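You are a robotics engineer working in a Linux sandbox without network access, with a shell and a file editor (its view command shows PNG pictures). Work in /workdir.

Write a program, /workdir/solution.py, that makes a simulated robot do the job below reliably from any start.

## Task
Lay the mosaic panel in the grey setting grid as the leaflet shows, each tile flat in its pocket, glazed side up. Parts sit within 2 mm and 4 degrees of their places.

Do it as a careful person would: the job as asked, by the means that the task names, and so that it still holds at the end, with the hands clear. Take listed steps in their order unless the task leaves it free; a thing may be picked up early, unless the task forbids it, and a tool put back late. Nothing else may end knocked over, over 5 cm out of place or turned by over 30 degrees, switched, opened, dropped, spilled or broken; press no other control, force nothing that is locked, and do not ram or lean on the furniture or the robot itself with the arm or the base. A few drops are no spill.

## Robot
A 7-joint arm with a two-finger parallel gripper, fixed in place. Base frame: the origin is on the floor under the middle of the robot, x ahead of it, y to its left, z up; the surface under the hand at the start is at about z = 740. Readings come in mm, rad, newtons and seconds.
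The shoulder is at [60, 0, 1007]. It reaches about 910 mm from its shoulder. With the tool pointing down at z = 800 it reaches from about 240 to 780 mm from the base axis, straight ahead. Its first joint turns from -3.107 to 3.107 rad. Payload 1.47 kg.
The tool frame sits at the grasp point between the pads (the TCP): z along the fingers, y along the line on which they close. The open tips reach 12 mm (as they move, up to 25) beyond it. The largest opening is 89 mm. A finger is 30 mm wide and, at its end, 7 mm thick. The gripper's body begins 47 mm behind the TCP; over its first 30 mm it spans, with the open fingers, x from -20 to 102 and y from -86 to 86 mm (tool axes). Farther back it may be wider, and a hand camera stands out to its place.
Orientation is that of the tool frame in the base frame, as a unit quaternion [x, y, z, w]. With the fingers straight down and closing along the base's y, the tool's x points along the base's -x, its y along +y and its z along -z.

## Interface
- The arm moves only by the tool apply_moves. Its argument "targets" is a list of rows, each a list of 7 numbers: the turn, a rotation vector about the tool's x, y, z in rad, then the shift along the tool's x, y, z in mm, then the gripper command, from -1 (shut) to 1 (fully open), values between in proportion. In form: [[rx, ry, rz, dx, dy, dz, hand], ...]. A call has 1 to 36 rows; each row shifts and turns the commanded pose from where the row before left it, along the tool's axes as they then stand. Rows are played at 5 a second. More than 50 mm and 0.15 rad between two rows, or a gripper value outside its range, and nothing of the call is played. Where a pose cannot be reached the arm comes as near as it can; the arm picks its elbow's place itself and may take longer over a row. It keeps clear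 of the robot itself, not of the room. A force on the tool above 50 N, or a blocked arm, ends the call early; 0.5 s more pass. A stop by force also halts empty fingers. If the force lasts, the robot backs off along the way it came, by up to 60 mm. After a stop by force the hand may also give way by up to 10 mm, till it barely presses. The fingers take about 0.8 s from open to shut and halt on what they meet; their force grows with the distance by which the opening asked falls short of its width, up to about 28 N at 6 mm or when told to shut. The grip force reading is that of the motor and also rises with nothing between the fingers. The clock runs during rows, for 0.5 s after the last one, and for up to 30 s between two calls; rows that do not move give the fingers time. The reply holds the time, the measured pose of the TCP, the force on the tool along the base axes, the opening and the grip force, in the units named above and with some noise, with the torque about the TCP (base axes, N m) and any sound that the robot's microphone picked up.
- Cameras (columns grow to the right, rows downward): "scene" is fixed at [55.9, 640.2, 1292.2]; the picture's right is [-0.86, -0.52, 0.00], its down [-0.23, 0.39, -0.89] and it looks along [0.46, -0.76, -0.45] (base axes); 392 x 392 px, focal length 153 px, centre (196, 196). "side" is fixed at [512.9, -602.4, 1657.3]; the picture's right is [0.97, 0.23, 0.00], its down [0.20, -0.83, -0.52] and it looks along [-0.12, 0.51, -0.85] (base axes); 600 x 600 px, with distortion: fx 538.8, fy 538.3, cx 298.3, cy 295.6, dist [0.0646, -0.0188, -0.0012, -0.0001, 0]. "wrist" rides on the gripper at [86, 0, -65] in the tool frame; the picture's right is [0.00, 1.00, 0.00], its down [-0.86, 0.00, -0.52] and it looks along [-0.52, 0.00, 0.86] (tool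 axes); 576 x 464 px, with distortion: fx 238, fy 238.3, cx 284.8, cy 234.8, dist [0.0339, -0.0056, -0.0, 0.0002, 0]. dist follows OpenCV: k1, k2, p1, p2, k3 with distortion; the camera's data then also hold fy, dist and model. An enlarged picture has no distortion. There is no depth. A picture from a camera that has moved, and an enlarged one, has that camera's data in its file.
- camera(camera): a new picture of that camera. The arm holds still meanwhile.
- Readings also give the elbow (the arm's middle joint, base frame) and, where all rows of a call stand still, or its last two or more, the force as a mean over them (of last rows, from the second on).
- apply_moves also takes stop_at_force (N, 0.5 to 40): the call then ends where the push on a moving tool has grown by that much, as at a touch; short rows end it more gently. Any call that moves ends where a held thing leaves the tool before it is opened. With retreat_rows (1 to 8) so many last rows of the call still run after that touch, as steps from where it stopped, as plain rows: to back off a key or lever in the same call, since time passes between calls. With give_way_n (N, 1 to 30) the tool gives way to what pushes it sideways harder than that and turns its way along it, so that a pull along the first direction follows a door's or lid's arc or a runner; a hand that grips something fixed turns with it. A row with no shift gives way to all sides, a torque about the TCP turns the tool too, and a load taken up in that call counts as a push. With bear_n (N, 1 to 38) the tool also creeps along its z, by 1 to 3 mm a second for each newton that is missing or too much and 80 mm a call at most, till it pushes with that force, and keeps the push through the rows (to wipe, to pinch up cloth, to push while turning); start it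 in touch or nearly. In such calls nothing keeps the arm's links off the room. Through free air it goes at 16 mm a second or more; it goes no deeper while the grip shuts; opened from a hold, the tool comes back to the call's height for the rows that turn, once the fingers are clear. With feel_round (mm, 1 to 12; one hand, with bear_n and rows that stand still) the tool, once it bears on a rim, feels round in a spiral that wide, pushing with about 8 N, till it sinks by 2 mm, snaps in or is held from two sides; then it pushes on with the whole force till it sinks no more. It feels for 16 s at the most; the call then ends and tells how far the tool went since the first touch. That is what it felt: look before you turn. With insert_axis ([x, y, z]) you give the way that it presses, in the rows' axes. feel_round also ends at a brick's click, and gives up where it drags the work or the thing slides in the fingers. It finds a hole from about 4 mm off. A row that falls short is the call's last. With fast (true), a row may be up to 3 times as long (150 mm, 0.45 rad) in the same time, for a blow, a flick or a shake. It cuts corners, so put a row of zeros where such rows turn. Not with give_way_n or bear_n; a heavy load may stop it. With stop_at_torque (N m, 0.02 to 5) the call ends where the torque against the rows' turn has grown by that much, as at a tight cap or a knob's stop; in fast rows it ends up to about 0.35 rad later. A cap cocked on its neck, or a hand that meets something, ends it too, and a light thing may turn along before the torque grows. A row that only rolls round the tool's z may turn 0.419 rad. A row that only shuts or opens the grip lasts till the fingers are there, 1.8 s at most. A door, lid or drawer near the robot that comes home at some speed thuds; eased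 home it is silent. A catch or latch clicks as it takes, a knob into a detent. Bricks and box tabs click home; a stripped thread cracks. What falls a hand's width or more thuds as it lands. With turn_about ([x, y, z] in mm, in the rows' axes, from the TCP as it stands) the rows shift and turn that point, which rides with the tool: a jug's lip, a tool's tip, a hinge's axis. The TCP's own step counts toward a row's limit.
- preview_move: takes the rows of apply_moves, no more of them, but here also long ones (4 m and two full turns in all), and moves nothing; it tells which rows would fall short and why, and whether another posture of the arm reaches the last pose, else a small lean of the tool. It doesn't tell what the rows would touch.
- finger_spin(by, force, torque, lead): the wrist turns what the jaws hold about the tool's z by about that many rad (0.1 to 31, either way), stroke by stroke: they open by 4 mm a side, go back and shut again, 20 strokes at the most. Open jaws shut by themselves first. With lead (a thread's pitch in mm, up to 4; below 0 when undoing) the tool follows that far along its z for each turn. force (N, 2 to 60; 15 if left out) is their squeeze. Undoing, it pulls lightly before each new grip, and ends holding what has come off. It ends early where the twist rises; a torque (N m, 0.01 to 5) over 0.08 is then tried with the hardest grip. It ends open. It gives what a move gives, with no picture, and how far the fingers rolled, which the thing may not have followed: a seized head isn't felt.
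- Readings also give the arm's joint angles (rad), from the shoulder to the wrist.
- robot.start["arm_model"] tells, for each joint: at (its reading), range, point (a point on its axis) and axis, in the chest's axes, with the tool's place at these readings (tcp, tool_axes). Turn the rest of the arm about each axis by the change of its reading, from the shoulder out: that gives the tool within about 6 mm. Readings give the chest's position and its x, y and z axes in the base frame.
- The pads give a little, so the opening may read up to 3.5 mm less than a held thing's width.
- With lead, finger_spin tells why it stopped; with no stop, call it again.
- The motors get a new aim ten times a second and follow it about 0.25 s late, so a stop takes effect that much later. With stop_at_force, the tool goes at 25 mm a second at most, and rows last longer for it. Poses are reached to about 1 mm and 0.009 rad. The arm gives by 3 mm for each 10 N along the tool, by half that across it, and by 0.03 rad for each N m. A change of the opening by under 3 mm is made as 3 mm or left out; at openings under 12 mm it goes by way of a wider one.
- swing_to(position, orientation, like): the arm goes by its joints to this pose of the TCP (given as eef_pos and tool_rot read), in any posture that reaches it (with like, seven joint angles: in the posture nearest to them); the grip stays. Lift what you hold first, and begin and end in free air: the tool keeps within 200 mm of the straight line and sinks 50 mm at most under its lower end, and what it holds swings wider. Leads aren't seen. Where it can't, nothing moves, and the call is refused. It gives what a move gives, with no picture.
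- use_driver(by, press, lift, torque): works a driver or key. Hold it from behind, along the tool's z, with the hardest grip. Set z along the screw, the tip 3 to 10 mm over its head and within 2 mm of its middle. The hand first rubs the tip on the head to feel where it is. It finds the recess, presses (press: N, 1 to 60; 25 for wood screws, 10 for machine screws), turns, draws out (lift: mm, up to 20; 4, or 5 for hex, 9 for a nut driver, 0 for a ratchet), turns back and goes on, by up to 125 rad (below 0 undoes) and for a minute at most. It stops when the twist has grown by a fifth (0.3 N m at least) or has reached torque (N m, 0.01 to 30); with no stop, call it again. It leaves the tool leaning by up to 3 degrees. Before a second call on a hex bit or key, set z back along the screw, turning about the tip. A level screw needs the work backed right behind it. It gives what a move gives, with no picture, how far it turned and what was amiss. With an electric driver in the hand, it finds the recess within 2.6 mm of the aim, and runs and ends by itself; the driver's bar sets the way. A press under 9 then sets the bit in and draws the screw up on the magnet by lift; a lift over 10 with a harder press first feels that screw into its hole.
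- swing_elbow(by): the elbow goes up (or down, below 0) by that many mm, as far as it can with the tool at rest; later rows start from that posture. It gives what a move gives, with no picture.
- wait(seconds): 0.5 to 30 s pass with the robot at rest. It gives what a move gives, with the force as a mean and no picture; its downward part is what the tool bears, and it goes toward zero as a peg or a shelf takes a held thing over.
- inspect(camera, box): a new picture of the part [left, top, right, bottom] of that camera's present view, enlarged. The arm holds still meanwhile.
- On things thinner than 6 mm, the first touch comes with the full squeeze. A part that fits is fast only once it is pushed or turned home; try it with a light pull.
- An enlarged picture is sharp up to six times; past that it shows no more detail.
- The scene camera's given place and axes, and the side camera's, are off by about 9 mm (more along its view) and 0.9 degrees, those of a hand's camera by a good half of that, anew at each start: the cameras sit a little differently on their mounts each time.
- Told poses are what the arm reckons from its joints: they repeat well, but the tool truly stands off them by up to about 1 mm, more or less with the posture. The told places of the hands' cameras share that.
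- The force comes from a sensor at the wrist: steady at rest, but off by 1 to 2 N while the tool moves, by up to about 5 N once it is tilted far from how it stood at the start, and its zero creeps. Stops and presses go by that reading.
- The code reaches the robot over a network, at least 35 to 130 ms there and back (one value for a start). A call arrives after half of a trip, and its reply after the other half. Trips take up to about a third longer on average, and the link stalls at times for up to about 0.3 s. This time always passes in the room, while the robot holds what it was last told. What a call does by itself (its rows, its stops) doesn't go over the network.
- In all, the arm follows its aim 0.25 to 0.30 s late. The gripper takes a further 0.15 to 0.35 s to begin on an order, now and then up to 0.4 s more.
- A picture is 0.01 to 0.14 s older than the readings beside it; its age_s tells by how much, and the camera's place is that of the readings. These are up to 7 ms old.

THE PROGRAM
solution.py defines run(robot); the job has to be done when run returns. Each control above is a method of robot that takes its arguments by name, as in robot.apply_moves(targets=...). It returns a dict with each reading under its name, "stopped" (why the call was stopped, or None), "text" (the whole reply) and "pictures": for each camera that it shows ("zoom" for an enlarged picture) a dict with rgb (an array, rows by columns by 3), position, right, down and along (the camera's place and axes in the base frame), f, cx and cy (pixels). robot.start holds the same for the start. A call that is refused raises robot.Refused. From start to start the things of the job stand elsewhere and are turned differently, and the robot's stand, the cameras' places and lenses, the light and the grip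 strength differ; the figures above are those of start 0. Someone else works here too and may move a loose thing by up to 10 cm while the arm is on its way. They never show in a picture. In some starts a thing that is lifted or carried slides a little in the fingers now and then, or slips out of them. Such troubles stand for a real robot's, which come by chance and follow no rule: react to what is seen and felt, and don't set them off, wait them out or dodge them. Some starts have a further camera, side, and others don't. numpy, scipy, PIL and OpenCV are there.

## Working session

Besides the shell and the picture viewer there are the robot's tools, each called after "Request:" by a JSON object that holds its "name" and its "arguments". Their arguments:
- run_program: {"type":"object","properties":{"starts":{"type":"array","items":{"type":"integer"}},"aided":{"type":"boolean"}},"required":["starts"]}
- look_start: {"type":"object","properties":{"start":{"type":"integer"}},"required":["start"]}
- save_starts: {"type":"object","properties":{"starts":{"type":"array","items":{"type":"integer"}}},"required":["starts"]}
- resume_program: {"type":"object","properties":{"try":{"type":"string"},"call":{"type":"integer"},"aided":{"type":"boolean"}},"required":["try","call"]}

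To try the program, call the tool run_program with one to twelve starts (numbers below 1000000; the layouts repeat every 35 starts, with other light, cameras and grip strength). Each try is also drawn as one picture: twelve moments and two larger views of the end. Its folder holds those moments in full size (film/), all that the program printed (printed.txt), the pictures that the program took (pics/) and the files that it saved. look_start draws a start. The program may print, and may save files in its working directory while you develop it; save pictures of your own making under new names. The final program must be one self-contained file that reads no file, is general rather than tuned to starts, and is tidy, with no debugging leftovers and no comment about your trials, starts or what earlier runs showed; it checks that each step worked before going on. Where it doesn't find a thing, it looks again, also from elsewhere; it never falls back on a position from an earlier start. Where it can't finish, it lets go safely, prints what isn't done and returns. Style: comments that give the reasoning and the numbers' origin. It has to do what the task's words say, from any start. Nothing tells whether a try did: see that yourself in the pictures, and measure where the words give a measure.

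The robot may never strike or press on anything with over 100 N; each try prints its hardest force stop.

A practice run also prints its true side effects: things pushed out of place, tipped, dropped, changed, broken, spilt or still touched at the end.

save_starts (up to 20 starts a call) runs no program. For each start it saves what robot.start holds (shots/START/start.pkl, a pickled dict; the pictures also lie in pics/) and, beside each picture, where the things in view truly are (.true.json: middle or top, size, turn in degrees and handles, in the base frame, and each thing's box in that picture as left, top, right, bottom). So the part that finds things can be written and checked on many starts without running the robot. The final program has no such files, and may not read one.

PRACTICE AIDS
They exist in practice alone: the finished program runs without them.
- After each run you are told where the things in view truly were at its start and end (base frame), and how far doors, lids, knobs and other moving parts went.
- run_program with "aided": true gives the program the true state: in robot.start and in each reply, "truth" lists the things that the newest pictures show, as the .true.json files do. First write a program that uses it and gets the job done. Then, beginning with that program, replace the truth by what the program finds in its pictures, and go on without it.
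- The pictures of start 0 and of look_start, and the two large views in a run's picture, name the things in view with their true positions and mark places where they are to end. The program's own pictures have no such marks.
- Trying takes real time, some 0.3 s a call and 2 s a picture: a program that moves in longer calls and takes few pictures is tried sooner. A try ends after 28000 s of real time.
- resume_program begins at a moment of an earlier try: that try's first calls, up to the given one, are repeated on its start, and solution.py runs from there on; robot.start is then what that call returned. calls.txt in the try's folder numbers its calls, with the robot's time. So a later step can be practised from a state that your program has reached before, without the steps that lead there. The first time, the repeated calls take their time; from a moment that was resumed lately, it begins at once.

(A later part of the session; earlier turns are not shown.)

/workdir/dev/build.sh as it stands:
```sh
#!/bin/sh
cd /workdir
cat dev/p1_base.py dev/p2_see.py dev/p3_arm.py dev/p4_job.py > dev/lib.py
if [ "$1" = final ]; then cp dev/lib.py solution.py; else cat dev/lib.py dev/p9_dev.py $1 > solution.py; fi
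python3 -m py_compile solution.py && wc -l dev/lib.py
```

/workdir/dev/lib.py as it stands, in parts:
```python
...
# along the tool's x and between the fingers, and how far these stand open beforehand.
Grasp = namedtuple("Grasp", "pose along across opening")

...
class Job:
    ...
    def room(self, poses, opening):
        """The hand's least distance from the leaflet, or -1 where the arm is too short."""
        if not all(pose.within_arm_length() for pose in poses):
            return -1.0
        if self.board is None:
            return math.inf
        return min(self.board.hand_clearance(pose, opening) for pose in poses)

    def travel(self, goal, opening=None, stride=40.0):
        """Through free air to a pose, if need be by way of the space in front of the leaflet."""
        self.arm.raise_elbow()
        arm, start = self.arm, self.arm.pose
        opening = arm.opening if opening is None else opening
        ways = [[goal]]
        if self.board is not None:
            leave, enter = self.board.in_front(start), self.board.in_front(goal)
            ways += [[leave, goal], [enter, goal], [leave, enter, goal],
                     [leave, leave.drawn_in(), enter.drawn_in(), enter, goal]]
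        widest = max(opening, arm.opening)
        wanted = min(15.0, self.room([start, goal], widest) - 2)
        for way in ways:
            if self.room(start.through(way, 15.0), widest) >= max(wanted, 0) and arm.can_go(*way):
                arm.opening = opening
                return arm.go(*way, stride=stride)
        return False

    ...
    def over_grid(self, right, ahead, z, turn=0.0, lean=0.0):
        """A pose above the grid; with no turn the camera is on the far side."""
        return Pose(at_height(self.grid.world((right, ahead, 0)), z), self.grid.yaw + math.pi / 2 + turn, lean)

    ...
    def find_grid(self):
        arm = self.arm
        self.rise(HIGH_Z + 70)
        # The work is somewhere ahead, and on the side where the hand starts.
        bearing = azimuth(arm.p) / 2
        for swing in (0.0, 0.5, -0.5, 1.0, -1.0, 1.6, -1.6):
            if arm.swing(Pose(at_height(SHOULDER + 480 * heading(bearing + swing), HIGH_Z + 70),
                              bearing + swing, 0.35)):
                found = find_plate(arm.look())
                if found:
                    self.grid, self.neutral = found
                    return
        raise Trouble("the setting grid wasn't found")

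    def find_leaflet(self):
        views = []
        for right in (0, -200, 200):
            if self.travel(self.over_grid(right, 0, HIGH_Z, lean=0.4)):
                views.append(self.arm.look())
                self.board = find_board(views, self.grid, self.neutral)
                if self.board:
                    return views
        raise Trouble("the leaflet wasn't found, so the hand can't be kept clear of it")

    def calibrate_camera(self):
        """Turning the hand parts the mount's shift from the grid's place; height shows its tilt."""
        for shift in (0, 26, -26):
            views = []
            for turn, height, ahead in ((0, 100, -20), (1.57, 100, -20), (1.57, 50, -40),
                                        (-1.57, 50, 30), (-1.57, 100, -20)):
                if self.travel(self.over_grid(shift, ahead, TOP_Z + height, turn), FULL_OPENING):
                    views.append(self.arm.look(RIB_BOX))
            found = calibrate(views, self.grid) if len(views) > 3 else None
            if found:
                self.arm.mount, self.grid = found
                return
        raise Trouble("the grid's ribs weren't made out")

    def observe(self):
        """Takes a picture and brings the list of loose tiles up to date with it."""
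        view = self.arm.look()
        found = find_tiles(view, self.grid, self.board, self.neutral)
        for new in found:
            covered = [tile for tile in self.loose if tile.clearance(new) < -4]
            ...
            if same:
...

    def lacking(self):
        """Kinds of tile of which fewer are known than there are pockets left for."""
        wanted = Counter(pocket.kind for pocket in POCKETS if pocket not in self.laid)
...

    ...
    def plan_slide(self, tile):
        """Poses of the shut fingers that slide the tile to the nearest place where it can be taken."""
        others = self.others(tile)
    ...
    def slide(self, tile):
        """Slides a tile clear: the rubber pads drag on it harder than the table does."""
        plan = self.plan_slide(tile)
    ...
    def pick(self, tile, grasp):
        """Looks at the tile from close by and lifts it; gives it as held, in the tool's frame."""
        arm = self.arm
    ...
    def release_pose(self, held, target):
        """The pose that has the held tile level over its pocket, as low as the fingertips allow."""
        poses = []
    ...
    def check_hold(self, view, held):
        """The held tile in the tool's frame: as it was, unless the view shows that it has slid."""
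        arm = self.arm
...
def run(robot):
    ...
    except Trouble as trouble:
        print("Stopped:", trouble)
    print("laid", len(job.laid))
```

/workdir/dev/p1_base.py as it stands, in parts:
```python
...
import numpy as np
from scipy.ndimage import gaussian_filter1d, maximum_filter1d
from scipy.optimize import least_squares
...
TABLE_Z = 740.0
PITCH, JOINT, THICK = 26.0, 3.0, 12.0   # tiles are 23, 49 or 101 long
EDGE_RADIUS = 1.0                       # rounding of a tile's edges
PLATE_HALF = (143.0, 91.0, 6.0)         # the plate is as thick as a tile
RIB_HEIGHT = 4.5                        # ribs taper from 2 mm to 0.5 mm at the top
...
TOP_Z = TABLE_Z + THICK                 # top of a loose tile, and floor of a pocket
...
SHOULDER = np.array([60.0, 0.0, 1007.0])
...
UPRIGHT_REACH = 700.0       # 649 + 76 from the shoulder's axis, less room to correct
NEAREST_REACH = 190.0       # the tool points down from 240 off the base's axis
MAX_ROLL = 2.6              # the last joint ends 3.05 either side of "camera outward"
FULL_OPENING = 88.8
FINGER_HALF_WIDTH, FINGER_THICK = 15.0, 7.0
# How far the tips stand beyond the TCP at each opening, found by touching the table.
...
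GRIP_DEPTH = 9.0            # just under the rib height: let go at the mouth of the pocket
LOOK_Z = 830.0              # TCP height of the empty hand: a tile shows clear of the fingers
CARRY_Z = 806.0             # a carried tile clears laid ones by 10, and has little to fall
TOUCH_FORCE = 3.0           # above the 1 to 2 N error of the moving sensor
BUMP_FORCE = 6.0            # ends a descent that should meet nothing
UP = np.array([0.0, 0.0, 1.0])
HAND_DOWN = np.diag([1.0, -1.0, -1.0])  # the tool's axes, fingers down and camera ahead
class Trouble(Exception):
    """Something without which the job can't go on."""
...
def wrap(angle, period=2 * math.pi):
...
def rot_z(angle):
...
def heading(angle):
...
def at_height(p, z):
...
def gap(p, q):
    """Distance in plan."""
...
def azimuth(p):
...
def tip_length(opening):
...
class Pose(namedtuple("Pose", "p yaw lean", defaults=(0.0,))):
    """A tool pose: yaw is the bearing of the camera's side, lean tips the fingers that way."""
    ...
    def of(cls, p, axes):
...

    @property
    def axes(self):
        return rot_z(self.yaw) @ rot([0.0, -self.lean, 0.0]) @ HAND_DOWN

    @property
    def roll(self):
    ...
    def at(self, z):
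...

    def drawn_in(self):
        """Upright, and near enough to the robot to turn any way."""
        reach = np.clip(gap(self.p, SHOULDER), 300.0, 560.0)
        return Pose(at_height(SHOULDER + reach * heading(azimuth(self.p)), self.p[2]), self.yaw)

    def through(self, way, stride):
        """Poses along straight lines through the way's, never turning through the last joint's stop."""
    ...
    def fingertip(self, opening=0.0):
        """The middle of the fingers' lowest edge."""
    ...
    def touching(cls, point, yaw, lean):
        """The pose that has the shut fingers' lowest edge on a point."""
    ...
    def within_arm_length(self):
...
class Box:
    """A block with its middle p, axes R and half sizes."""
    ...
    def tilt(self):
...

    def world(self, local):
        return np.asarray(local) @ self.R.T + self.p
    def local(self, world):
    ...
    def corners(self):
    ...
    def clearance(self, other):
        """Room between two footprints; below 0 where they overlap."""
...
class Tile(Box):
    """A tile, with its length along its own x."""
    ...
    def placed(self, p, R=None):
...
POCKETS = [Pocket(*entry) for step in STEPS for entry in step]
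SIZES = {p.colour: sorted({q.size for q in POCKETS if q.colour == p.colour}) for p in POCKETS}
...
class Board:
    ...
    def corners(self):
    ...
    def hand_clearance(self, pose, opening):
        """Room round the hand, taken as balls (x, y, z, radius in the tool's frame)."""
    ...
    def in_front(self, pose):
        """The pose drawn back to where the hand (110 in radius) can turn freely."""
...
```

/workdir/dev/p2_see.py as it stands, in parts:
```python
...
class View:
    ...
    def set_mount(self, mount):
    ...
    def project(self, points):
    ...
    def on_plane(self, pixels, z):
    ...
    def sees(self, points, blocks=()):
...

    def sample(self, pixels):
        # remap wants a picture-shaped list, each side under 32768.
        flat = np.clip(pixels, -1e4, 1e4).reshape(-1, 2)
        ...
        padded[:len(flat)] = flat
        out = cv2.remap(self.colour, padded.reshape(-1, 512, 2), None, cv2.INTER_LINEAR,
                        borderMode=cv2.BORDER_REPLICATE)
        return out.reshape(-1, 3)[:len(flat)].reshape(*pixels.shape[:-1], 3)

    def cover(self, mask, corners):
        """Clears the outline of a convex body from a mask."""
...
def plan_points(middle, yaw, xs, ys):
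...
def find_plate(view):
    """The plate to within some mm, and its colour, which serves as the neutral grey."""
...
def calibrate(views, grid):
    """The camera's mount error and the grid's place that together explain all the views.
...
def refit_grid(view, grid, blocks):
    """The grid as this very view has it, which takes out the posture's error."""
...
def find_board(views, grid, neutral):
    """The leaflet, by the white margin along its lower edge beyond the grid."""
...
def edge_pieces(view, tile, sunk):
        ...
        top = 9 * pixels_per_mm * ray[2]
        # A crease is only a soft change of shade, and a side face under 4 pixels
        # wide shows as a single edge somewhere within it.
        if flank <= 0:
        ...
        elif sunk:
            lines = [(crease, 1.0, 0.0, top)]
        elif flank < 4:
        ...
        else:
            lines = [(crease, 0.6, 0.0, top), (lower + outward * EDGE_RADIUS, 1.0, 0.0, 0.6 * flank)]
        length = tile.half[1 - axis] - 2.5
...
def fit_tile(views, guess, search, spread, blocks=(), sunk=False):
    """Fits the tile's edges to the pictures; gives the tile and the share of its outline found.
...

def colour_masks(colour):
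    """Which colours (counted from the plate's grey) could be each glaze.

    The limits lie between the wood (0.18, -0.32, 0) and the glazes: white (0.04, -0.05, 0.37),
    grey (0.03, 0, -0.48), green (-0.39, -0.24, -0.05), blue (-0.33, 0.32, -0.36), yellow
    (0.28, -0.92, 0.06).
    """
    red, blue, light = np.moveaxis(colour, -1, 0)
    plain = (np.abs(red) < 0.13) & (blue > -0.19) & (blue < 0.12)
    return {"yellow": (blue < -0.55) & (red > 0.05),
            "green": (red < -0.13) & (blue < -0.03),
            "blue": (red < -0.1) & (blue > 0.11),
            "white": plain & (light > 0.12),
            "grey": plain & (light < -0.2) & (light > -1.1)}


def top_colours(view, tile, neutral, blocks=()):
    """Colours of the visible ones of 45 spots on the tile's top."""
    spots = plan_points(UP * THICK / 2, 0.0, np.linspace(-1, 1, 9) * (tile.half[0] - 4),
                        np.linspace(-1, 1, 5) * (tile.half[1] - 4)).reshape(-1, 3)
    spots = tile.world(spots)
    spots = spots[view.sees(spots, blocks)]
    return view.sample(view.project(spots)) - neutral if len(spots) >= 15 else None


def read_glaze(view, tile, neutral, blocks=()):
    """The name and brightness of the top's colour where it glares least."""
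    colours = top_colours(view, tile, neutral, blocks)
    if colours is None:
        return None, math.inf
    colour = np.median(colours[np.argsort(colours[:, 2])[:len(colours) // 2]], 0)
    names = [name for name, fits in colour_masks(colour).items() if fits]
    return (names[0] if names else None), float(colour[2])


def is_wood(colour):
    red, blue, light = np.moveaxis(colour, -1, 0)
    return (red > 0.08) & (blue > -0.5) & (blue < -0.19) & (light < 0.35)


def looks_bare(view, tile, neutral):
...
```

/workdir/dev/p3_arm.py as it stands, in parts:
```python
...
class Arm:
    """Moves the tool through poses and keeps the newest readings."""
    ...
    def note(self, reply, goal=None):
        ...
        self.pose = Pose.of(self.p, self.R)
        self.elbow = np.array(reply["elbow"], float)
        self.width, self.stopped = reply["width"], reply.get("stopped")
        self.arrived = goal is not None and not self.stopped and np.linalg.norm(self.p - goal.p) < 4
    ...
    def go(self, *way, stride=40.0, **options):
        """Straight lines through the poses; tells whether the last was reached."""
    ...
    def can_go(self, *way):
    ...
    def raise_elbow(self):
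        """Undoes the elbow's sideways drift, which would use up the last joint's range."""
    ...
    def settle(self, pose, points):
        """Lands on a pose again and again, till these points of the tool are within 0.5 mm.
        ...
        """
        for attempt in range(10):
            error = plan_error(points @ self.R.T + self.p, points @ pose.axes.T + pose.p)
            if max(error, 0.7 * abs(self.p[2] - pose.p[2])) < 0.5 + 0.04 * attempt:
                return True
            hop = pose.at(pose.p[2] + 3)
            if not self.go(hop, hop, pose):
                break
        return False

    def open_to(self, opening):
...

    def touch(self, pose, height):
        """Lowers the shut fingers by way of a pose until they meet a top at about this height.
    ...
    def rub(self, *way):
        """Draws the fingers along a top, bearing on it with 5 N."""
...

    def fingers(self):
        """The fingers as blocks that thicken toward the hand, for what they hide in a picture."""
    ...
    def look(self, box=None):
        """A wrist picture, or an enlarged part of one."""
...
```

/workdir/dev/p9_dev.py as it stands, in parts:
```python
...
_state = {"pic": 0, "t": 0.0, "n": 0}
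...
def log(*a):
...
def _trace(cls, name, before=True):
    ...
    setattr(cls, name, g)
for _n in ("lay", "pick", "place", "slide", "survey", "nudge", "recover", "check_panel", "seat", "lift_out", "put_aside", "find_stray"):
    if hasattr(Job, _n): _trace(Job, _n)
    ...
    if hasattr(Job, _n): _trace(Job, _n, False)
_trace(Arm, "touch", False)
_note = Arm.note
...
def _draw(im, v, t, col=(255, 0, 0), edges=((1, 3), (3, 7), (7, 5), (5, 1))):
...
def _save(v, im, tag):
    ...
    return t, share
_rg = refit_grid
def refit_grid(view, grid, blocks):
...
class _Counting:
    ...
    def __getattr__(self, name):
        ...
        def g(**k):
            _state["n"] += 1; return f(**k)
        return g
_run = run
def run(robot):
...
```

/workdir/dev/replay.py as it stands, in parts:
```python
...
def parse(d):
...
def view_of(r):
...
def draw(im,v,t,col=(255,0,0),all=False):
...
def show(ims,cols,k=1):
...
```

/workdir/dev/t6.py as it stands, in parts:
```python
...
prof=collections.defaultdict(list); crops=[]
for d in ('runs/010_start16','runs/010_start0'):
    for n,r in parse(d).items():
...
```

View /workdir/dev/a.png

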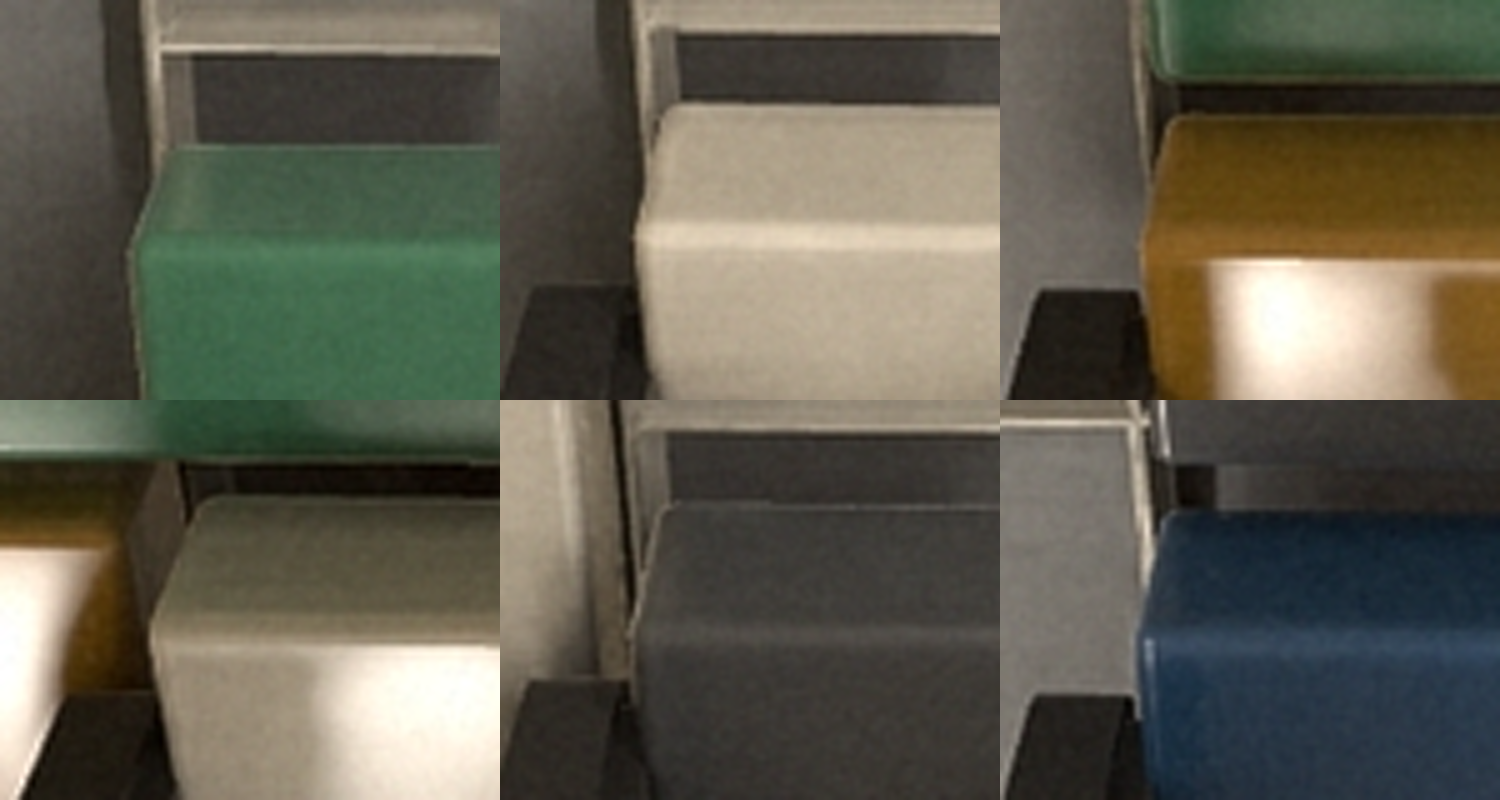

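```bash
cd /workdir && python3 - <<'EOF'
s=open('dev/p1_base.py').read()
s=s.replace("EDGE_RADIUS = 1.0 ","EDGE_RADIUS = 1.4 ")
s=s.replace("FINGER_HALF_WIDTH, FINGER_THICK = 15.0, 7.0","FINGER_HALF_WIDTH, FINGER_THICK = 15.0, 8.5     # 7 at the very end, thicker above")
s=s.replace('''    def world(self, local):''','''    @property
    def top(self):
        return self.p[2] + self.half[2]

    def world(self, local):''')
s=s.replace('''    def drawn_in(self):
        """Upright, and near enough to the robot to turn any way."""
        reach = np.clip(gap(self.p, SHOULDER), 300.0, 560.0)
        return Pose(at_height(SHOULDER + reach * heading(azimuth(self.p)), self.p[2]), self.yaw)
''','''    def drawn_in(self):
        """Upright, and at a distance from the robot where it can turn and lean any way."""
        reach = np.clip(gap(self.p, SHOULDER), 280.0, 580.0)
        return Pose(at_height(SHOULDER + reach * heading(azimuth(self.p)), self.p[2]), self.yaw)
''')
open('dev/p1_base.py','w').write(s)

s=open('dev/p2_see.py').read()
s=s.replace('''        # A crease is only a soft change of shade, and a side face under 4 pixels
        # wide shows as a single edge somewhere within it.''','''        # The gleam on a crease wanders by 0.7 mm with the light, and a side face
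        # under 4 pixels wide shows as a single edge somewhere within it.''')
s=s.replace("lines = [(crease, 1.0, 0.0, top)]","lines = [(crease, 1.0, 0.7 * pixels_per_mm, top)]")
s=s.replace("lines = [(crease, 0.6, 0.0, top), (lower + outward * EDGE_RADIUS, 1.0, 0.0, 0.6 * flank)]",
 "lines = [(crease, 0.6, 0.7 * pixels_per_mm, top),\n                     (lower + outward * EDGE_RADIUS, 1.0, 0.0, 0.6 * flank)]")
s=s.replace('''    def sample(self, pixels):
        # remap''','''    def sample(self, pixels, image=None):
        image = self.colour if image is None else image
        # remap''')
s=s.replace('''cv2.remap(self.colour, padded''','''cv2.remap(image, padded''')
s=s.replace('''        return out.reshape(-1, 3)[:len(flat)].reshape(*pixels.shape[:-1], 3)''','''        return out.reshape(len(padded), -1)[:len(flat)].reshape(*pixels.shape[:-1], *image.shape[2:])''')
a=s.index("def colour_masks")
s=s[:a]+'''def colour_masks(colour):
    """Which colours (counted from the plate's grey) could be each glaze.

    The limits lie between the wood (0.18, -0.32, 0) and the glazes: white (0.04, -0.05, 0.37),
    grey (0.03, 0, -0.48), green (-0.39, -0.24, -0.05), blue (-0.33, 0.32, -0.36), yellow
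    (0.28, -0.92, 0.06).
    """
    red, blue, light = np.moveaxis(colour, -1, 0)
    plain = (np.abs(red) < 0.13) & (blue > -0.19) & (blue < 0.12)
    return {"yellow": (blue < -0.55) & (red > 0.05),
            "green": (red < -0.13) & (blue < -0.03),
            "blue": (red < -0.1) & (blue > 0.11),
            "white": plain & (light > 0.12),
            "grey": plain & (light < -0.2) & (light > -1.1)}


def is_wood(colour):
    red, blue, light = np.moveaxis(colour, -1, 0)
    return (red > 0.08) & (blue > -0.5) & (blue < -0.19) & (light < 0.35)


def colours_at(view, points, neutral):
    return view.sample(view.project(points))[view.sees(points)] - neutral


def top_spots(tile):
    """45 points spread over the tile's top."""
    xs, ys = np.linspace(-1, 1, 9) * (tile.half[0] - 4), np.linspace(-1, 1, 5) * (tile.half[1] - 4)
    return tile.world(plan_points(UP * THICK / 2, 0.0, xs, ys).reshape(-1, 3))


def read_glaze(view, tile, neutral):
    """The name and brightness of the top's colour where it glares least."""
    colours = colours_at(view, top_spots(tile), neutral)
    if len(colours) < 15:
        return None, math.inf
    colour = np.median(colours[np.argsort(colours[:, 2])[:len(colours) // 2]], 0)
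    # Shadow that darkens the wood around darkens the tile too, and would turn white to grey.
    around = colours_at(view, Box(at_height(tile.p, TABLE_Z), tile.R, tile.half + 18).outline(), neutral)
    if is_wood(around).sum() > 12:
        colour[2] -= min(np.median(around[is_wood(around), 2]), 0.0)
    names = [name for name, fits in colour_masks(colour).items() if fits and tile.size in SIZES[name]]
    return (names[0], float(colour[2])) if names else (None, math.inf)


def looks_bare(view, tile, neutral):
    """Whether the view shows the table's wood where the tile was."""
    colours = colours_at(view, top_spots(tile), neutral)
    return len(colours) > 30 and is_wood(colours).mean() > 0.7


def blob_tiles(view, mask):
    """The tiles that each patch of a mask could be."""
    mask = cv2.morphologyEx(mask.astype(np.uint8), cv2.MORPH_OPEN, np.ones((4, 4), np.uint8))
    for contour in cv2.findContours(mask, cv2.RETR_EXTERNAL, cv2.CHAIN_APPROX_NONE)[0]:
        outline = view.on_plane(contour, TOP_Z)[:, :2].astype(np.float32)
        middle, (long, short), degrees = cv2.minAreaRect(outline)
        if long < short:
            long, short, degrees = short, long, degrees + 90
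        # A side face adds up to 12 to a patch, so 23 and 49 wide may both fit.
        for size in sorted({pocket.size for pocket in POCKETS}):
            if (-14 < long - size[0] < 24 and -9 < short - size[1] < 22
                    and cv2.contourArea(outline) > 0.55 * long * short):
                yield Tile(None, size, at_height(middle, TABLE_Z + THICK / 2), rot_z(math.radians(degrees)))


def find_tiles(view, grid, board, neutral, known):
    """The tiles lying flat on the table, sought at patches of colour and where they are known."""
    colour = cv2.GaussianBlur(view.colour, (0, 0), 0.8) - neutral
    table = (colour[..., 2] > -1.1).astype(np.uint8)
    view.cover(table, Box(grid.p - UP * THICK / 2, grid.R, grid.half + (1, 1, 0)).corners())
    view.cover(table, Box(grid.p + UP * THICK / 2, grid.R, grid.half - (13, 13, 0)).corners())
    view.cover(table, board.corners())
    # A glaring tile has no one colour, but still isn't wood.
    not_wood = (colour[..., 0] < 0.08) | (colour[..., 1] < -0.5) | (colour[..., 2] > 0.35)
    guesses = [tile.placed(at_height(tile.p, TABLE_Z + THICK / 2), rot_z(tile.yaw)) for tile in known]
    for mask in (*colour_masks(colour).values(), not_wood):
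        guesses += blob_tiles(view, mask & (table > 0))
    # Beyond 56 degrees from straight down a top is too foreshortened to trust.
    fits = [fit_tile([view], guess, {0: (8, 1), 1: (8, 1), 5: (0.21, 0.03)}, (6, 6, 0.3, 0.002, 0.002, 0.15))
            for guess in guesses
            if gap(guess.p, view.p) < 1.5 * (view.p[2] - TOP_Z) and view.sees(guess.p)]
    # Larger tiles go first, as glare can make part of one look like a smaller one.
    found = []
    for tile, share in sorted(fits, key=lambda fit: -fit[1] * sum(fit[0].size)):
        if (share > 0.82 and view.sees(tile.outline() + UP * THICK / 2).mean() > 0.85
                and all(tile.clearance(other) > -4 for other in (grid, *found))):
            tile.colour, tile.shade = read_glaze(view, tile, neutral)
            found.append(tile)
    return found


def find_stray(view, kind, place, known, neutral):
    """A tile of this kind lying anyhow within 130 mm of a place, and none of the known ones."""
    colour, size = kind
    # Its glaze counts for it, unless a known tile explains that; anything else counts against.
    glaze = colour_masks(cv2.GaussianBlur(view.colour, (0, 0), 0.8) - neutral)[colour]
    unexplained = np.ones(glaze.shape, np.uint8)
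    for tile in known:
        if tile.colour == colour:
            view.cover(unexplained, Box(tile.p, tile.R, tile.half + 1).corners())
    evidence = np.where(glaze, unexplained, -0.5).astype(np.float32)
    step, axis, spots = 1.5, np.arange(-130, 130, 1.5), []
    for yaw in np.arange(0, math.pi, math.pi / 36):
        points = plan_points(at_height(place, TOP_Z + RIB_HEIGHT + THICK), yaw, axis, axis)
        plan = view.sample(view.project(points), evidence) * view.sees(points)
        score = cv2.blur(plan, (int(size[0] / step), int(size[1] / step)), borderType=cv2.BORDER_CONSTANT)
        tops = (score == maximum_filter(score, 15)) & (score > 0.2)
        spots += [(value, Tile(colour, size, point - UP * THICK / 2, rot_z(yaw)))
                  for value, point in zip(score[tops], points[tops])]
    # Shadows pass for grey, but have no sharp outline.
    tried, best = [], (1.0, None)
    for value, guess in sorted(spots, key=lambda spot: -spot[0]):
        if len(tried) < 8 and all(gap(guess.p, other.p) > 10 for other in tried):
            tried.append(guess)
            tile, share = fit_tile([view], guess, {0: (5, 1), 1: (5, 1), 2: (12, 4), 5: (0.12, 0.03)},
                                   (4, 4, 6, 0.15, 0.15, 0.1))
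            if value + share > best[0]:
                best = (value + share, tile)
    return best[1]
'''
open('dev/p2_see.py','w').write(s)
s=open('dev/p1_base.py').read()
s=s.replace("gaussian_filter1d, maximum_filter1d","gaussian_filter1d, maximum_filter, maximum_filter1d")
open('dev/p1_base.py','w').write(s)

s=open('dev/p3_arm.py').read()
s=s.replace('''        self.elbow = np.array(reply["elbow"], float)
''','''        self.elbow, self.force = np.array(reply["elbow"], float), np.linalg.norm(reply["ft_force"])
''')
s=s.replace('''        for attempt in range(10):
            error''','''        for attempt in range(8):
            if not self.arrived or self.force > BUMP_FORCE:
                break
            error''')
s=s.replace('''            if not self.go(hop, hop, pose):
                break
''','''            self.go(hop, hop, pose)
''')
s=s.replace("< 0.5 + 0.04 * attempt","< 0.5 + 0.06 * attempt")
a=s.index("    def touch(self"); b=s.index("    def fingers(self")
s=s[:a]+'''    def rub(self, start, *way):
        """Sets the shut fingers on a top at about the first pose and draws them along, bearing 5 N.

        Tells whether they met a top.
        """
        self.opening = 0.0
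        z = start.p[2]
        if self.go(start.at(z + 14), stride=10.0):
            self.go(start.at(z - 7), stride=1.2, stop_at_force=TOUCH_FORCE)
        if not self.stopped or self.p[2] > z + 10:
            return False
        down = [float(v) for v in self.R.T @ -UP]
        self.go(*(pose.at(self.p[2]) for pose in way), stride=6.0, bear_n=5, insert_axis=down)
        return True

'''+s[b:]
open('dev/p3_arm.py','w').write(s)
EOF
cat > dev/p4_job.py <<'EOF'


# ------------------------------------------------------------------ the job

# A way to take a tile: the pose, the tile's extent along the tool's x and between
# the fingers, and how far these stand open beforehand.
Grasp = namedtuple("Grasp", "pose along across opening")

# Parts of the wrist picture that hold the ribs in view, a held tile, and a tile just let go.
RIB_BOX, HELD_BOX, LAID_BOX = (170, 90, 400, 275), (130, 135, 440, 395), (130, 90, 440, 340)

HIGH_Z = 1060.0     # the whole hand passes over the leaflet's top at 1008
# Where the table is surveyed from, as (right, ahead of the grid, turn, lean).  The first
# three look away from the robot, where the glaze glares least; the rest see past the
# leaflet's ends and from other sides.
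LOOKOUTS = ((-260, -110, 0.0, 0.7), (0, -60, 0.0, 0.55), (260, -110, 0.0, 0.7),
            (380, 90, 0.0, 0.6), (330, -60, -1.4, 0.4), (0, -60, -1.4, 0.4),
            (0, -60, 1.4, 0.4), (-330, -60, 1.4, 0.4), (-380, 90, 0.0, 0.6))


class Job:
    def __init__(self, robot):
        self.arm = Arm(robot)
        self.grid = self.board = self.neutral = None
        self.loose = []         # tiles on the table
        self.laid = {}          # pocket: the tile seated in it
        self.table = []         # points known to lie on the table

    # -------------------------------------------------------------- getting about

    def room(self, poses, opening):
        """The hand's least distance from the leaflet, or -1 where the arm is too short."""
        if not all(pose.within_arm_length() for pose in poses):
            return -1.0
        if self.board is None:
            return math.inf
        return min(self.board.hand_clearance(pose, opening) for pose in poses)

    def travel(self, goal, opening=None, stride=40.0):
        """Through free air to a pose, if need be by way of the space in front of the leaflet."""
        self.arm.raise_elbow()
        arm, start = self.arm, self.arm.pose
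        opening = arm.opening if opening is None else opening
        ways = [[goal]]
        if self.board is not None:
            leave, enter = self.board.in_front(start), self.board.in_front(goal)
            ways += [[leave, goal], [enter, goal], [leave, enter, goal],
                     [leave, leave.drawn_in(), enter.drawn_in(), enter, goal]]
        widest = max(opening, arm.opening)
        wanted = min(15.0, self.room([start, goal], widest) - 2)
        for way in ways:
            if self.room(start.through(way, 15.0), widest) >= max(wanted, 0) and arm.can_go(*way):
                arm.opening = opening
                return arm.go(*way, stride=stride)
        return False

    def rise(self, z=LOOK_Z):
        return self.arm.go(self.arm.pose.at(max(z, self.arm.p[2])))

    def over_grid(self, right, ahead, z, turn=0.0, lean=0.0):
        """A pose above the grid; with no turn the camera is on the far side."""
        return Pose(at_height(self.grid.world((right, ahead, 0)), z), self.grid.yaw + math.pi / 2 + turn, lean)

    def look_down_on(self, point, turn):
        """Brings the camera 230 above a point, or as near as may be, with the fingers out of its way."""
        yaw = azimuth(point) + turn
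        pose = Pose(at_height(point - 63 * heading(yaw), 900.0), yaw).drawn_in()
        if self.room([pose], FULL_OPENING) < 30:
            pose = self.board.in_front(pose)
        beyond = (point - pose.p) @ heading(yaw) - 63
        return self.travel(pose._replace(lean=min(0.3 + math.atan2(beyond, 230), 0.9)), FULL_OPENING)

    # -------------------------------------------------------------- learning the table

    def find_grid(self):
        arm = self.arm
        self.rise(HIGH_Z + 70)
        # The work is somewhere ahead, and on the side where the hand starts.
        bearing = azimuth(arm.p) / 2
        for swing in (0.0, 0.5, -0.5, 1.0, -1.0, 1.6, -1.6):
            if arm.swing(Pose(at_height(SHOULDER + 480 * heading(bearing + swing), HIGH_Z + 70),
                              bearing + swing, 0.35)):
                found = find_plate(arm.look())
                if found:
                    self.grid, self.neutral = found
                    return
        raise Trouble("the setting grid wasn't found")

    def find_leaflet(self):
        views = []
        for right in (0, -200, 200):
            if self.travel(self.over_grid(right, 0, HIGH_Z, lean=0.4)):
                views.append(self.arm.look())
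                self.board = find_board(views, self.grid, self.neutral)
                if self.board:
                    return views
        raise Trouble("the leaflet wasn't found, so the hand can't be kept clear of it")

    def calibrate_camera(self):
        """Turning the hand parts the mount's shift from the grid's place; height shows its tilt."""
        for shift in (0, 26, -26):
            views = []
            for turn, height, ahead in ((0, 100, -20), (1.57, 100, -20), (1.57, 50, -40),
                                        (-1.57, 50, 30), (-1.57, 100, -20)):
                if self.travel(self.over_grid(shift, ahead, TOP_Z + height, turn), FULL_OPENING):
                    views.append(self.arm.look(RIB_BOX))
            found = calibrate(views, self.grid) if len(views) > 3 else None
            if found:
                self.arm.mount, self.grid = found
                return
        raise Trouble("the grid's ribs weren't made out")

    def observe(self):
        """Takes a picture and brings the list of loose tiles up to date with it."""
        view = self.arm.look()
        for new in find_tiles(view, self.grid, self.board, self.neutral, self.loose):
            covered = [tile for tile in self.loose if tile.clearance(new) < -4]
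            same = [tile for tile in covered if tile.size == new.size and gap(tile.p, new.p) < 12]
            if same:
                same[0].p, same[0].R = new.p, new.R
                if new.shade < same[0].shade:
                    same[0].colour, same[0].shade = new.colour, new.shade
                new = same[0]
            self.loose = [tile for tile in self.loose if tile not in covered] + [new]
            new.seen_in = view
            if new.colour:
                self.table += list(new.corners()[:, :2])
        self.loose = [tile for tile in self.loose
                      if tile.seen_in is view or not looks_bare(view, tile, self.neutral)]
        return view

    def confirm(self, tile):
        """Whether the tile is still there, seen from here or from higher up; forgets it if not."""
        if self.observe() is tile.seen_in:
            return True
        if self.look_down_on(tile.p, 0.0) and self.observe() is tile.seen_in:
            return True
        self.loose = self.others(tile)
        return False

    def others(self, tile):
        return [other for other in self.loose if other is not tile]

    def lacking(self):
        """Kinds of tile of which fewer are known than there are pockets left for."""
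        wanted = Counter(pocket.kind for pocket in POCKETS if pocket not in self.laid)
        return wanted - Counter(tile.kind for tile in self.loose)

    def survey(self, least=1):
        for number, (right, ahead, turn, lean) in enumerate(LOOKOUTS):
            if number >= least and not self.lacking():
                return
            if self.travel(self.over_grid(right, ahead, HIGH_Z, turn, lean), FULL_OPENING):
                self.observe()

    def on_table(self, points):
        """The table is convex, so it holds all that lies between the things seen on it."""
        hull = cv2.convexHull(np.array(self.table, np.float32))
        return all(cv2.pointPolygonTest(hull, (float(p[0]), float(p[1])), True) > 3 for p in points)

    # -------------------------------------------------------------- taking a tile

    def plan_grasp(self, tile, others, bite=GRIP_DEPTH, spare=0.0):
        """The best grasp whose tips get so far down the tile's sides, with so much room to spare."""
        near = [(box, box.top) for box in (*others, *self.laid.values()) if box.distance(tile.p) < 70]
        near.append((self.grid, TOP_Z + RIB_HEIGHT))
        options = []
        for quarter in range(4):
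            along, across = tile.size[::-1] if quarter % 2 else tile.size
            yaw = tile.yaw + quarter * math.pi / 2
            # Off the middle, the pads must still span the tile's centre of weight.
            for shift, margin in itertools.product((0, 6, -6, 11, -11), (6.0, 4.0, 2.5)):
                pose = Pose(tile.p + shift * heading(yaw), yaw)
                if (across + 2 * margin < FULL_OPENING and abs(pose.roll) < MAX_ROLL
                        and NEAREST_REACH + spare < gap(pose.p, SHOULDER) < UPRIGHT_REACH - 3 * spare):
                    cost = 6 - margin + abs(shift) / 4 + abs(pose.roll) + 2 * (across > along)
                    options.append((cost, Grasp(pose, along, across, across + 2 * margin)))
        for _, grasp in sorted(options, key=lambda option: option[0]):
            # What the fingers sweep, and 2 mm more for the errors of the picture and the arm.
            pose, sweep = grasp.pose, (grasp.opening - grasp.across) / 2 + FINGER_THICK
            aside = heading(pose.yaw + math.pi / 2)
            jaws = [Box(pose.p + side * aside * (grasp.across + sweep) / 2, rot_z(pose.yaw),
                        (FINGER_HALF_WIDTH, sweep / 2, 0)) for side in (-1, 1)]
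            floor = max((top for box, top in near if min(jaw.clearance(box) for jaw in jaws) < 2 + spare),
                        default=TABLE_Z)
            lower_side = tile.top - abs(tile.R[:, 2] @ aside) * grasp.across / 2
            if lower_side - floor - 1 >= bite:
                pose = pose.at(max(tile.top - GRIP_DEPTH, floor + 1) + tip_length(grasp.across))
                if self.room([pose, pose.at(LOOK_Z)], grasp.opening) > 10 + 2 * spare:
                    return grasp._replace(pose=pose)
        return None

    def plan_slide(self, tile):
        """Poses of the shut fingers that slide the tile to the nearest place where it can be taken."""
        others, places = self.others(tile), []
        from_plate = min(3.0, self.grid.clearance(tile) - 0.5)
        from_board = min(10.0, self.board.distance(tile.outline()).min() - 0.5)
        for bearing in np.arange(24) * math.pi / 12:
            cost = 0.0
            for distance in range(8, 280, 8):
                moved = tile.placed(tile.p + distance * heading(bearing))
                if (self.grid.clearance(moved) < from_plate or not self.on_table([moved.p])
                        or self.board.distance(moved.outline()).min() < from_board):
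                    break
                # Other tiles would only be pushed along, but might jam against the plate.
                cost += 8 + 100 * sum(other.clearance(moved) < 2 for other in others if gap(other.p, moved.p) < 110)
                if self.plan_grasp(moved, others, spare=5.0):
                    places.append((cost, moved.p))
                    break
        for _, place in sorted(places, key=lambda entry: entry[0]):
            # Leaning outward gains reach; the least lean still lifts all but one edge over the ribs.
            for lean, roll in itertools.product((0.25, 0.6, 0.8, 0.9, -0.25), (0, 0.4, -0.4, 0.8, -0.8, 1.5, -1.5)):
                start, end = (Pose.touching(at_height(p, TOP_Z), azimuth(tile.p) + roll, lean)
                              for p in (tile.p, place))
                way = [start, end, end.at(LOOK_Z)]
                if (min(gap(start.p, SHOULDER), gap(end.p, SHOULDER)) > NEAREST_REACH + 120 * max(lean, 0)
                        and self.room(start.at(LOOK_Z).through(way, 30.0), 40.0) > 10):
                    return start, end
        return None

    def slide(self, tile):
        """Slides a tile clear: the rubber pads drag on it harder than the table does."""
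        arm, was, plan = self.arm, tile.p, self.plan_slide(tile)
        if plan is None:
            return False
        start, end = plan
        if not (self.travel(start.at(LOOK_Z), 40.0) and self.confirm(tile)) or gap(tile.p, was) > 4:
            return False
        if gap(arm.p, start.p) > 5 and not self.travel(start.at(LOOK_Z), 40.0):
            return False
        touched = arm.rub(start, end)
        if touched:
            tile.p = tile.p + at_height(arm.p - start.p, 0)
        self.rise()
        return touched

    def holds(self, width):
        return width - 3.5 < self.arm.width < width + 1.5       # the pads give by up to 3.5

    def grip(self, grasp, height):
        """From above a grasp: down, shut and up to this height; tells whether the tile came along."""
        arm = self.arm
        arm.opening = grasp.opening
        if arm.go(grasp.pose.at(grasp.pose.p[2] + GRIP_DEPTH + 10), stride=15.0):
            arm.go(grasp.pose, stride=5.0, stop_at_force=BUMP_FORCE)
        # Stopped a little short, the tips stand on whatever is beside the tile.
        if np.linalg.norm(arm.p - grasp.pose.p) < 4:
            arm.open_to(0.0)
            self.gripped_at = arm.pose
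            if self.holds(grasp.across) and arm.go(arm.pose.at(height), stride=15.0) and self.holds(grasp.across):
                return True
            arm.open_to(grasp.opening)
        self.rise()
        return False

    def pick(self, tile, grasp):
        """Looks at the tile from close by and lifts it; gives it as held, in the tool's frame."""
        arm = self.arm
        if not (self.travel(grasp.pose.at(LOOK_Z), grasp.opening) and self.confirm(tile)):
            return None
        grasp = self.plan_grasp(tile, self.others(tile))
        if grasp is None:
            return None
        if gap(grasp.pose.p, arm.p) > 15 or abs(wrap(grasp.pose.yaw - arm.pose.yaw)) > 0.3:
            if not self.travel(grasp.pose.at(LOOK_Z), grasp.opening):
                return None
        if not self.grip(grasp, CARRY_Z):
            return None
        self.loose.remove(tile)
        middle = (tile.p - self.gripped_at.p) @ self.gripped_at.axes * (1, 0, 1)        # the pads centre it
        return Tile(tile.colour, (grasp.along, grasp.across), middle, HAND_DOWN)

    # -------------------------------------------------------------- laying a tile

    def release_pose(self, held, target):
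        """The pose that has the held tile level over its pocket, as low as the fingertips allow."""
        poses = []
        for quarter in range(4):
            if held.size == (target.size[::-1] if quarter % 2 else target.size):
                level = Pose.of(target.p, rot_z(target.yaw + quarter * math.pi / 2) @ held.R.T)
                pose = level._replace(p=target.p - level.axes @ held.p)
                # The tips stay 0.8 over the laid tiles, the tile 1 over the pocket's floor.
                tips = pose.fingertip(held.size[1])[2]
                poses.append(pose.at(pose.p[2] + max(target.top + 0.8 - tips, 1.0)))
        poses = [pose for pose in poses if abs(pose.roll) < MAX_ROLL]
        return min(poses, key=lambda pose: abs(pose.roll - self.arm.pose.roll)
                   + 10 * (self.room([pose, pose.at(LOOK_Z)], held.size[1] + 5) < 10))

    def check_hold(self, view, held):
        """The held tile in the tool's frame: as it was, unless the view shows that it has slid."""
        arm = self.arm
        guess = held.placed(arm.p + arm.R @ held.p, arm.R @ held.R)
        tile, share = fit_tile([view], guess, {}, (0.5, 0.3, 0.2, 0.003, 0.003, 0.003))
        # The pads fix all but a slide along and down them and a tilt between them.
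        free, free_share = fit_tile([view], guess, {0: (10, 0.5), 2: (6, 0.5), 4: (0.2, 0.02)},
                                    (4, 0.3, 2.0, 0.003, 0.03, 0.003))
        if share < 0.85 and free_share > share + 0.08:
            tile = free
        return held.placed((tile.p - arm.p) @ arm.R, arm.R.T @ tile.R)

    def place(self, pocket, held):
        """Carries the tile to its pocket and lets it go there; False if it didn't get there."""
        arm, width = self.arm, held.size[1]
        pose = self.release_pose(held, pocket.tile(self.grid))
        if not self.travel(pose.at(CARRY_Z), stride=30.0):
            return False
        arm.go(pose, stride=5.0, stop_at_force=BUMP_FORCE)
        for attempt in range(4):
            if not self.holds(width):
                return False
            view = arm.look(HELD_BOX)
            held = self.check_hold(view, held)
            tile = held.placed(arm.p + arm.R @ held.p, arm.R @ held.R)
            pose = self.release_pose(held, pocket.tile(refit_grid(view, self.grid, [tile, *self.laid.values()])))
            near = arm.arrived and np.linalg.norm(pose.p - arm.p) < 2.5
            if not near:
                clear = max(arm.p[2], pose.p[2]) + 4
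                arm.go(arm.pose.at(clear), pose.at(clear), pose.at(clear))
                arm.go(pose, stride=2.0, stop_at_force=BUMP_FORCE)
            if arm.settle(pose, held.corners()) and near:
                break
        if not self.holds(width):
            return False
        # Barely open, the pads guide the tile down to the ribs; opened wide they would let it veer.
        arm.open_to(width + 1.2)
        arm.open_to(width + 5)
        self.rise(LOOK_Z - 5)
        return True

    def inspect(self, pocket, views):
        """The tile in or on this pocket as the views show it (or None), and whether it is seated."""
        target = pocket.tile(self.grid)
        others = [tile for other, tile in self.laid.items() if other is not pocket]
        tile, share = fit_tile(views, target, {0: (5, 0.5), 1: (5, 0.5), 5: (0.09, 0.03)},
                               (3, 3, 1.5, 0.05, 0.05, 0.04), others, sunk=True)
        glazed = any(read_glaze(view, tile, self.neutral)[0] for view in views)
        if share < 0.7:
            return None, False
        # On a rib a tile stands 2.2 higher in its middle and at least 1.3 to one side.
        return tile, np.linalg.norm(target.local(tile.p)) < 1.7 and tile.tilt < 0.04

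    def nudge(self, pocket, tile):
        """Rubs a tile that rests on a rib toward its pocket, into which it then drops."""
        target = pocket.tile(self.grid)
        yaw = self.arm.pose.yaw + wrap(tile.yaw - self.arm.pose.yaw, tile.symmetry)
        if abs(wrap(yaw - azimuth(tile.p))) > MAX_ROLL:
            yaw += math.pi
        start = Pose.touching(tile.p + UP * THICK / 2, yaw, 0.0)
        way = at_height(target.p - tile.p, 0)
        way *= 1 + 1.5 / max(np.linalg.norm(way), 0.5)      # the arm lags by about 1.5 under the drag
        if self.travel(start.at(LOOK_Z - 5)):
            self.arm.rub(start, Pose(start.p + way, yaw + wrap(target.yaw - tile.yaw, tile.symmetry)))
            self.rise(LOOK_Z - 25)
            self.arm.opening = target.size[1] + 15
            self.rise(LOOK_Z - 5)

    # -------------------------------------------------------------- after a slip

    def put_aside(self, grasp):
        """Sets the held tile down on the nearest free spot of the table."""
        arm = self.arm
        spots = plan_points(at_height(self.grid.p, TABLE_Z + THICK / 2), self.grid.yaw,
                            np.arange(-400, 401, 20), np.arange(-160, 161, 20)).reshape(-1, 3)
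        for room, spot, roll in itertools.product((22, 12), sorted(spots, key=lambda p: gap(p, arm.p)), (0, 1.57)):
            pose = Pose(spot + UP * (THICK / 2 - GRIP_DEPTH + tip_length(grasp.across)),
                        self.grid.yaw + math.pi / 2 + math.copysign(roll, arm.pose.roll))
            tile = Tile(None, (grasp.along, grasp.across), spot, rot_z(pose.yaw))
            if (all(box.distance(spot) > room and tile.clearance(box) > room for box in (self.grid, *self.loose))
                    and self.on_table(tile.corners()) and self.room([pose], grasp.opening) > 20
                    and NEAREST_REACH + 30 < gap(spot, SHOULDER) < UPRIGHT_REACH - 30):
                if self.travel(pose.at(arm.p[2]), stride=30.0):
                    arm.go(pose.at(pose.p[2] - 2), stride=4.0, stop_at_force=TOUCH_FORCE + 1)
                break
        arm.open_to(grasp.across + 8)
        self.rise()

    def recover(self, pocket):
        """Sees to the pocket's tile, last known below the hand, till it is seated or flat on the table."""
        arm, place = self.arm, self.arm.p
        for attempt in range(9):
            self.rise()
            if not self.look_down_on(place, (1.5, -1.5, 0.0)[attempt % 3]):
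                continue
            view = self.observe()
            if pocket.kind not in self.lacking():
                return
            tile = find_stray(view, pocket.kind, place, [*self.loose, *self.laid.values()], self.neutral)
            if tile is None:
                continue
            place, target = tile.p, pocket.tile(self.grid)
            at_pocket = gap(tile.p, target.p) < 8 and abs(wrap(tile.yaw - target.yaw, tile.symmetry)) < 0.15
            grasp = next(filter(None, (self.plan_grasp(tile, self.loose, bite) for bite in (8, 5, 2))), None)
            if at_pocket or grasp is None:
                self.nudge(pocket, tile)
                if at_pocket and self.seat(pocket):
                    return
            elif self.travel(grasp.pose.at(LOOK_Z), grasp.opening) and self.grip(grasp, CARRY_Z + 12):
                self.put_aside(grasp)
                place = arm.p
        raise Trouble("a tile slipped from the fingers and couldn't be retrieved")

    def seat(self, pocket):
        """Looks at the tile just let go, and nudges it if need be; tells whether it is seated."""
        for attempt in range(4):
            tile, seated = self.inspect(pocket, [self.arm.look(LAID_BOX)])
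            if seated:
                self.laid[pocket] = pocket.tile(self.grid)
            if seated or tile is None or attempt == 3:
                return seated
            self.nudge(pocket, tile)

    def lay(self, pocket):
        for attempt in range(12):
            tiles = [tile for tile in self.loose if tile.kind == pocket.kind]
            if not tiles:
                self.survey()
                if pocket.kind not in [tile.kind for tile in self.loose]:
                    raise Trouble("no tile")
                continue
            # A tile that can be taken as it lies goes first: that makes room for the others.
            grasps = {tile: self.plan_grasp(tile, self.others(tile)) for tile in tiles}
            tile = min(tiles, key=lambda t: (t.setbacks + 1.5 * (grasps[t] is None), gap(t.p, self.arm.p)))
            if grasps[tile] is None:
                tile.setbacks += not self.slide(tile)
                continue
            held = self.pick(tile, grasps[tile])
            if held is None:
                tile.setbacks += 1
                continue
            if not (self.place(pocket, held) and self.seat(pocket)):
                if self.holds(held.size[1]) and self.arm.opening == 0:
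                    self.rise(CARRY_Z + 12)
                    self.put_aside(Grasp(None, *held.size, held.size[1] + 8))
                self.recover(pocket)
            if pocket in self.laid:
                return
        raise Trouble("too many attempts")

    def work(self):
        self.find_grid()
        views = self.find_leaflet()
        self.calibrate_camera()
        for view in views:
            view.set_mount(self.arm.mount)
        self.board = find_board(views, self.grid, self.neutral) or self.board
        self.table += list(self.grid.corners()[:, :2]) + list(self.board.corners()[:, :2])
        self.survey(least=3)
        for pocket in POCKETS:
            self.lay(pocket)
        for turn in (1.57, -1.57):
            self.travel(self.over_grid(63 * np.sign(turn), 0, 900, turn, lean=0.3), FULL_OPENING)
            view = self.arm.look((130, 10, 440, 330))
            for pocket in POCKETS:
                self.inspect(pocket, [view])


def run(robot):
    job = Job(robot)
    try:
        job.work()
    except Trouble as trouble:
        print("Stopped:", trouble)
    print("laid", len(job.laid))
EOF
python3 - <<'EOF'
s=open('/workdir/dev/p9_dev.py').read()
s=s.replace('_trace(Arm, "touch", False)','_trace(Arm, "rub")')
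s=s.replace('"lift_out", "put_aside", "find_stray"','"put_aside", "turn_over"')
s=s.replace('''_rg = refit_grid''','''_fs = find_stray
def find_stray(view, *a):
    r = _fs(view, *a); log("STRAY", view, r)
    im = view.rgb.copy()
    if r: _draw(im, view, r)
    _save(view, im, "stray"); return r
_rg = refit_grid''')
s=s.replace('''            _state["n"] += 1; return f(**k)''','''            _state["n"] += 1
            if _state["t"] > 1000: raise Trouble("dev time limit")
            return f(**k)''')
open('/workdir/dev/p9_dev.py','w').write(s)
EOF
dev/build.sh
cat > dev/t7.py <<'EOF'
from replay import *
import time
R=parse('runs/010_start0'); neu=find_plate(view_of(R[1]))[1]; known=[]; ims=[]
for n in (8,9,10,20,21,24):
    r=R[n]; v=view_of(r); t0=time.time(); T=find_tiles(v,r.grid,r.board,neu,known); known=[k for k in known if all(gap(k.p,t.p)>10 for t in T)]+T
    im=v.rgb.copy(); print(n,len(T),len(known),round(time.time()-t0,2))
    for t in T: draw(im,v,t); cv2.putText(im,str(t.colour),tuple(v.project(t.p).astype(int)),0,.4,(255,0,255))
    ims.append(im)
show(ims,3)
t0=time.time(); print(find_stray(v,('yellow',(49.,23.)),np.array([600,-300,0.]),[],neu).p,time.time()-t0)
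EOF
python3 dev/t7.py
```

```text
1374 dev/lib.py
8 10 10 0.34
9 16 18 0.56
10 10 20 0.43
20 1 20 0.09
21 1 20 0.04
24 1 20 0.08
[ 614.43 -308.81  749.73] 0.7165241241455078
```

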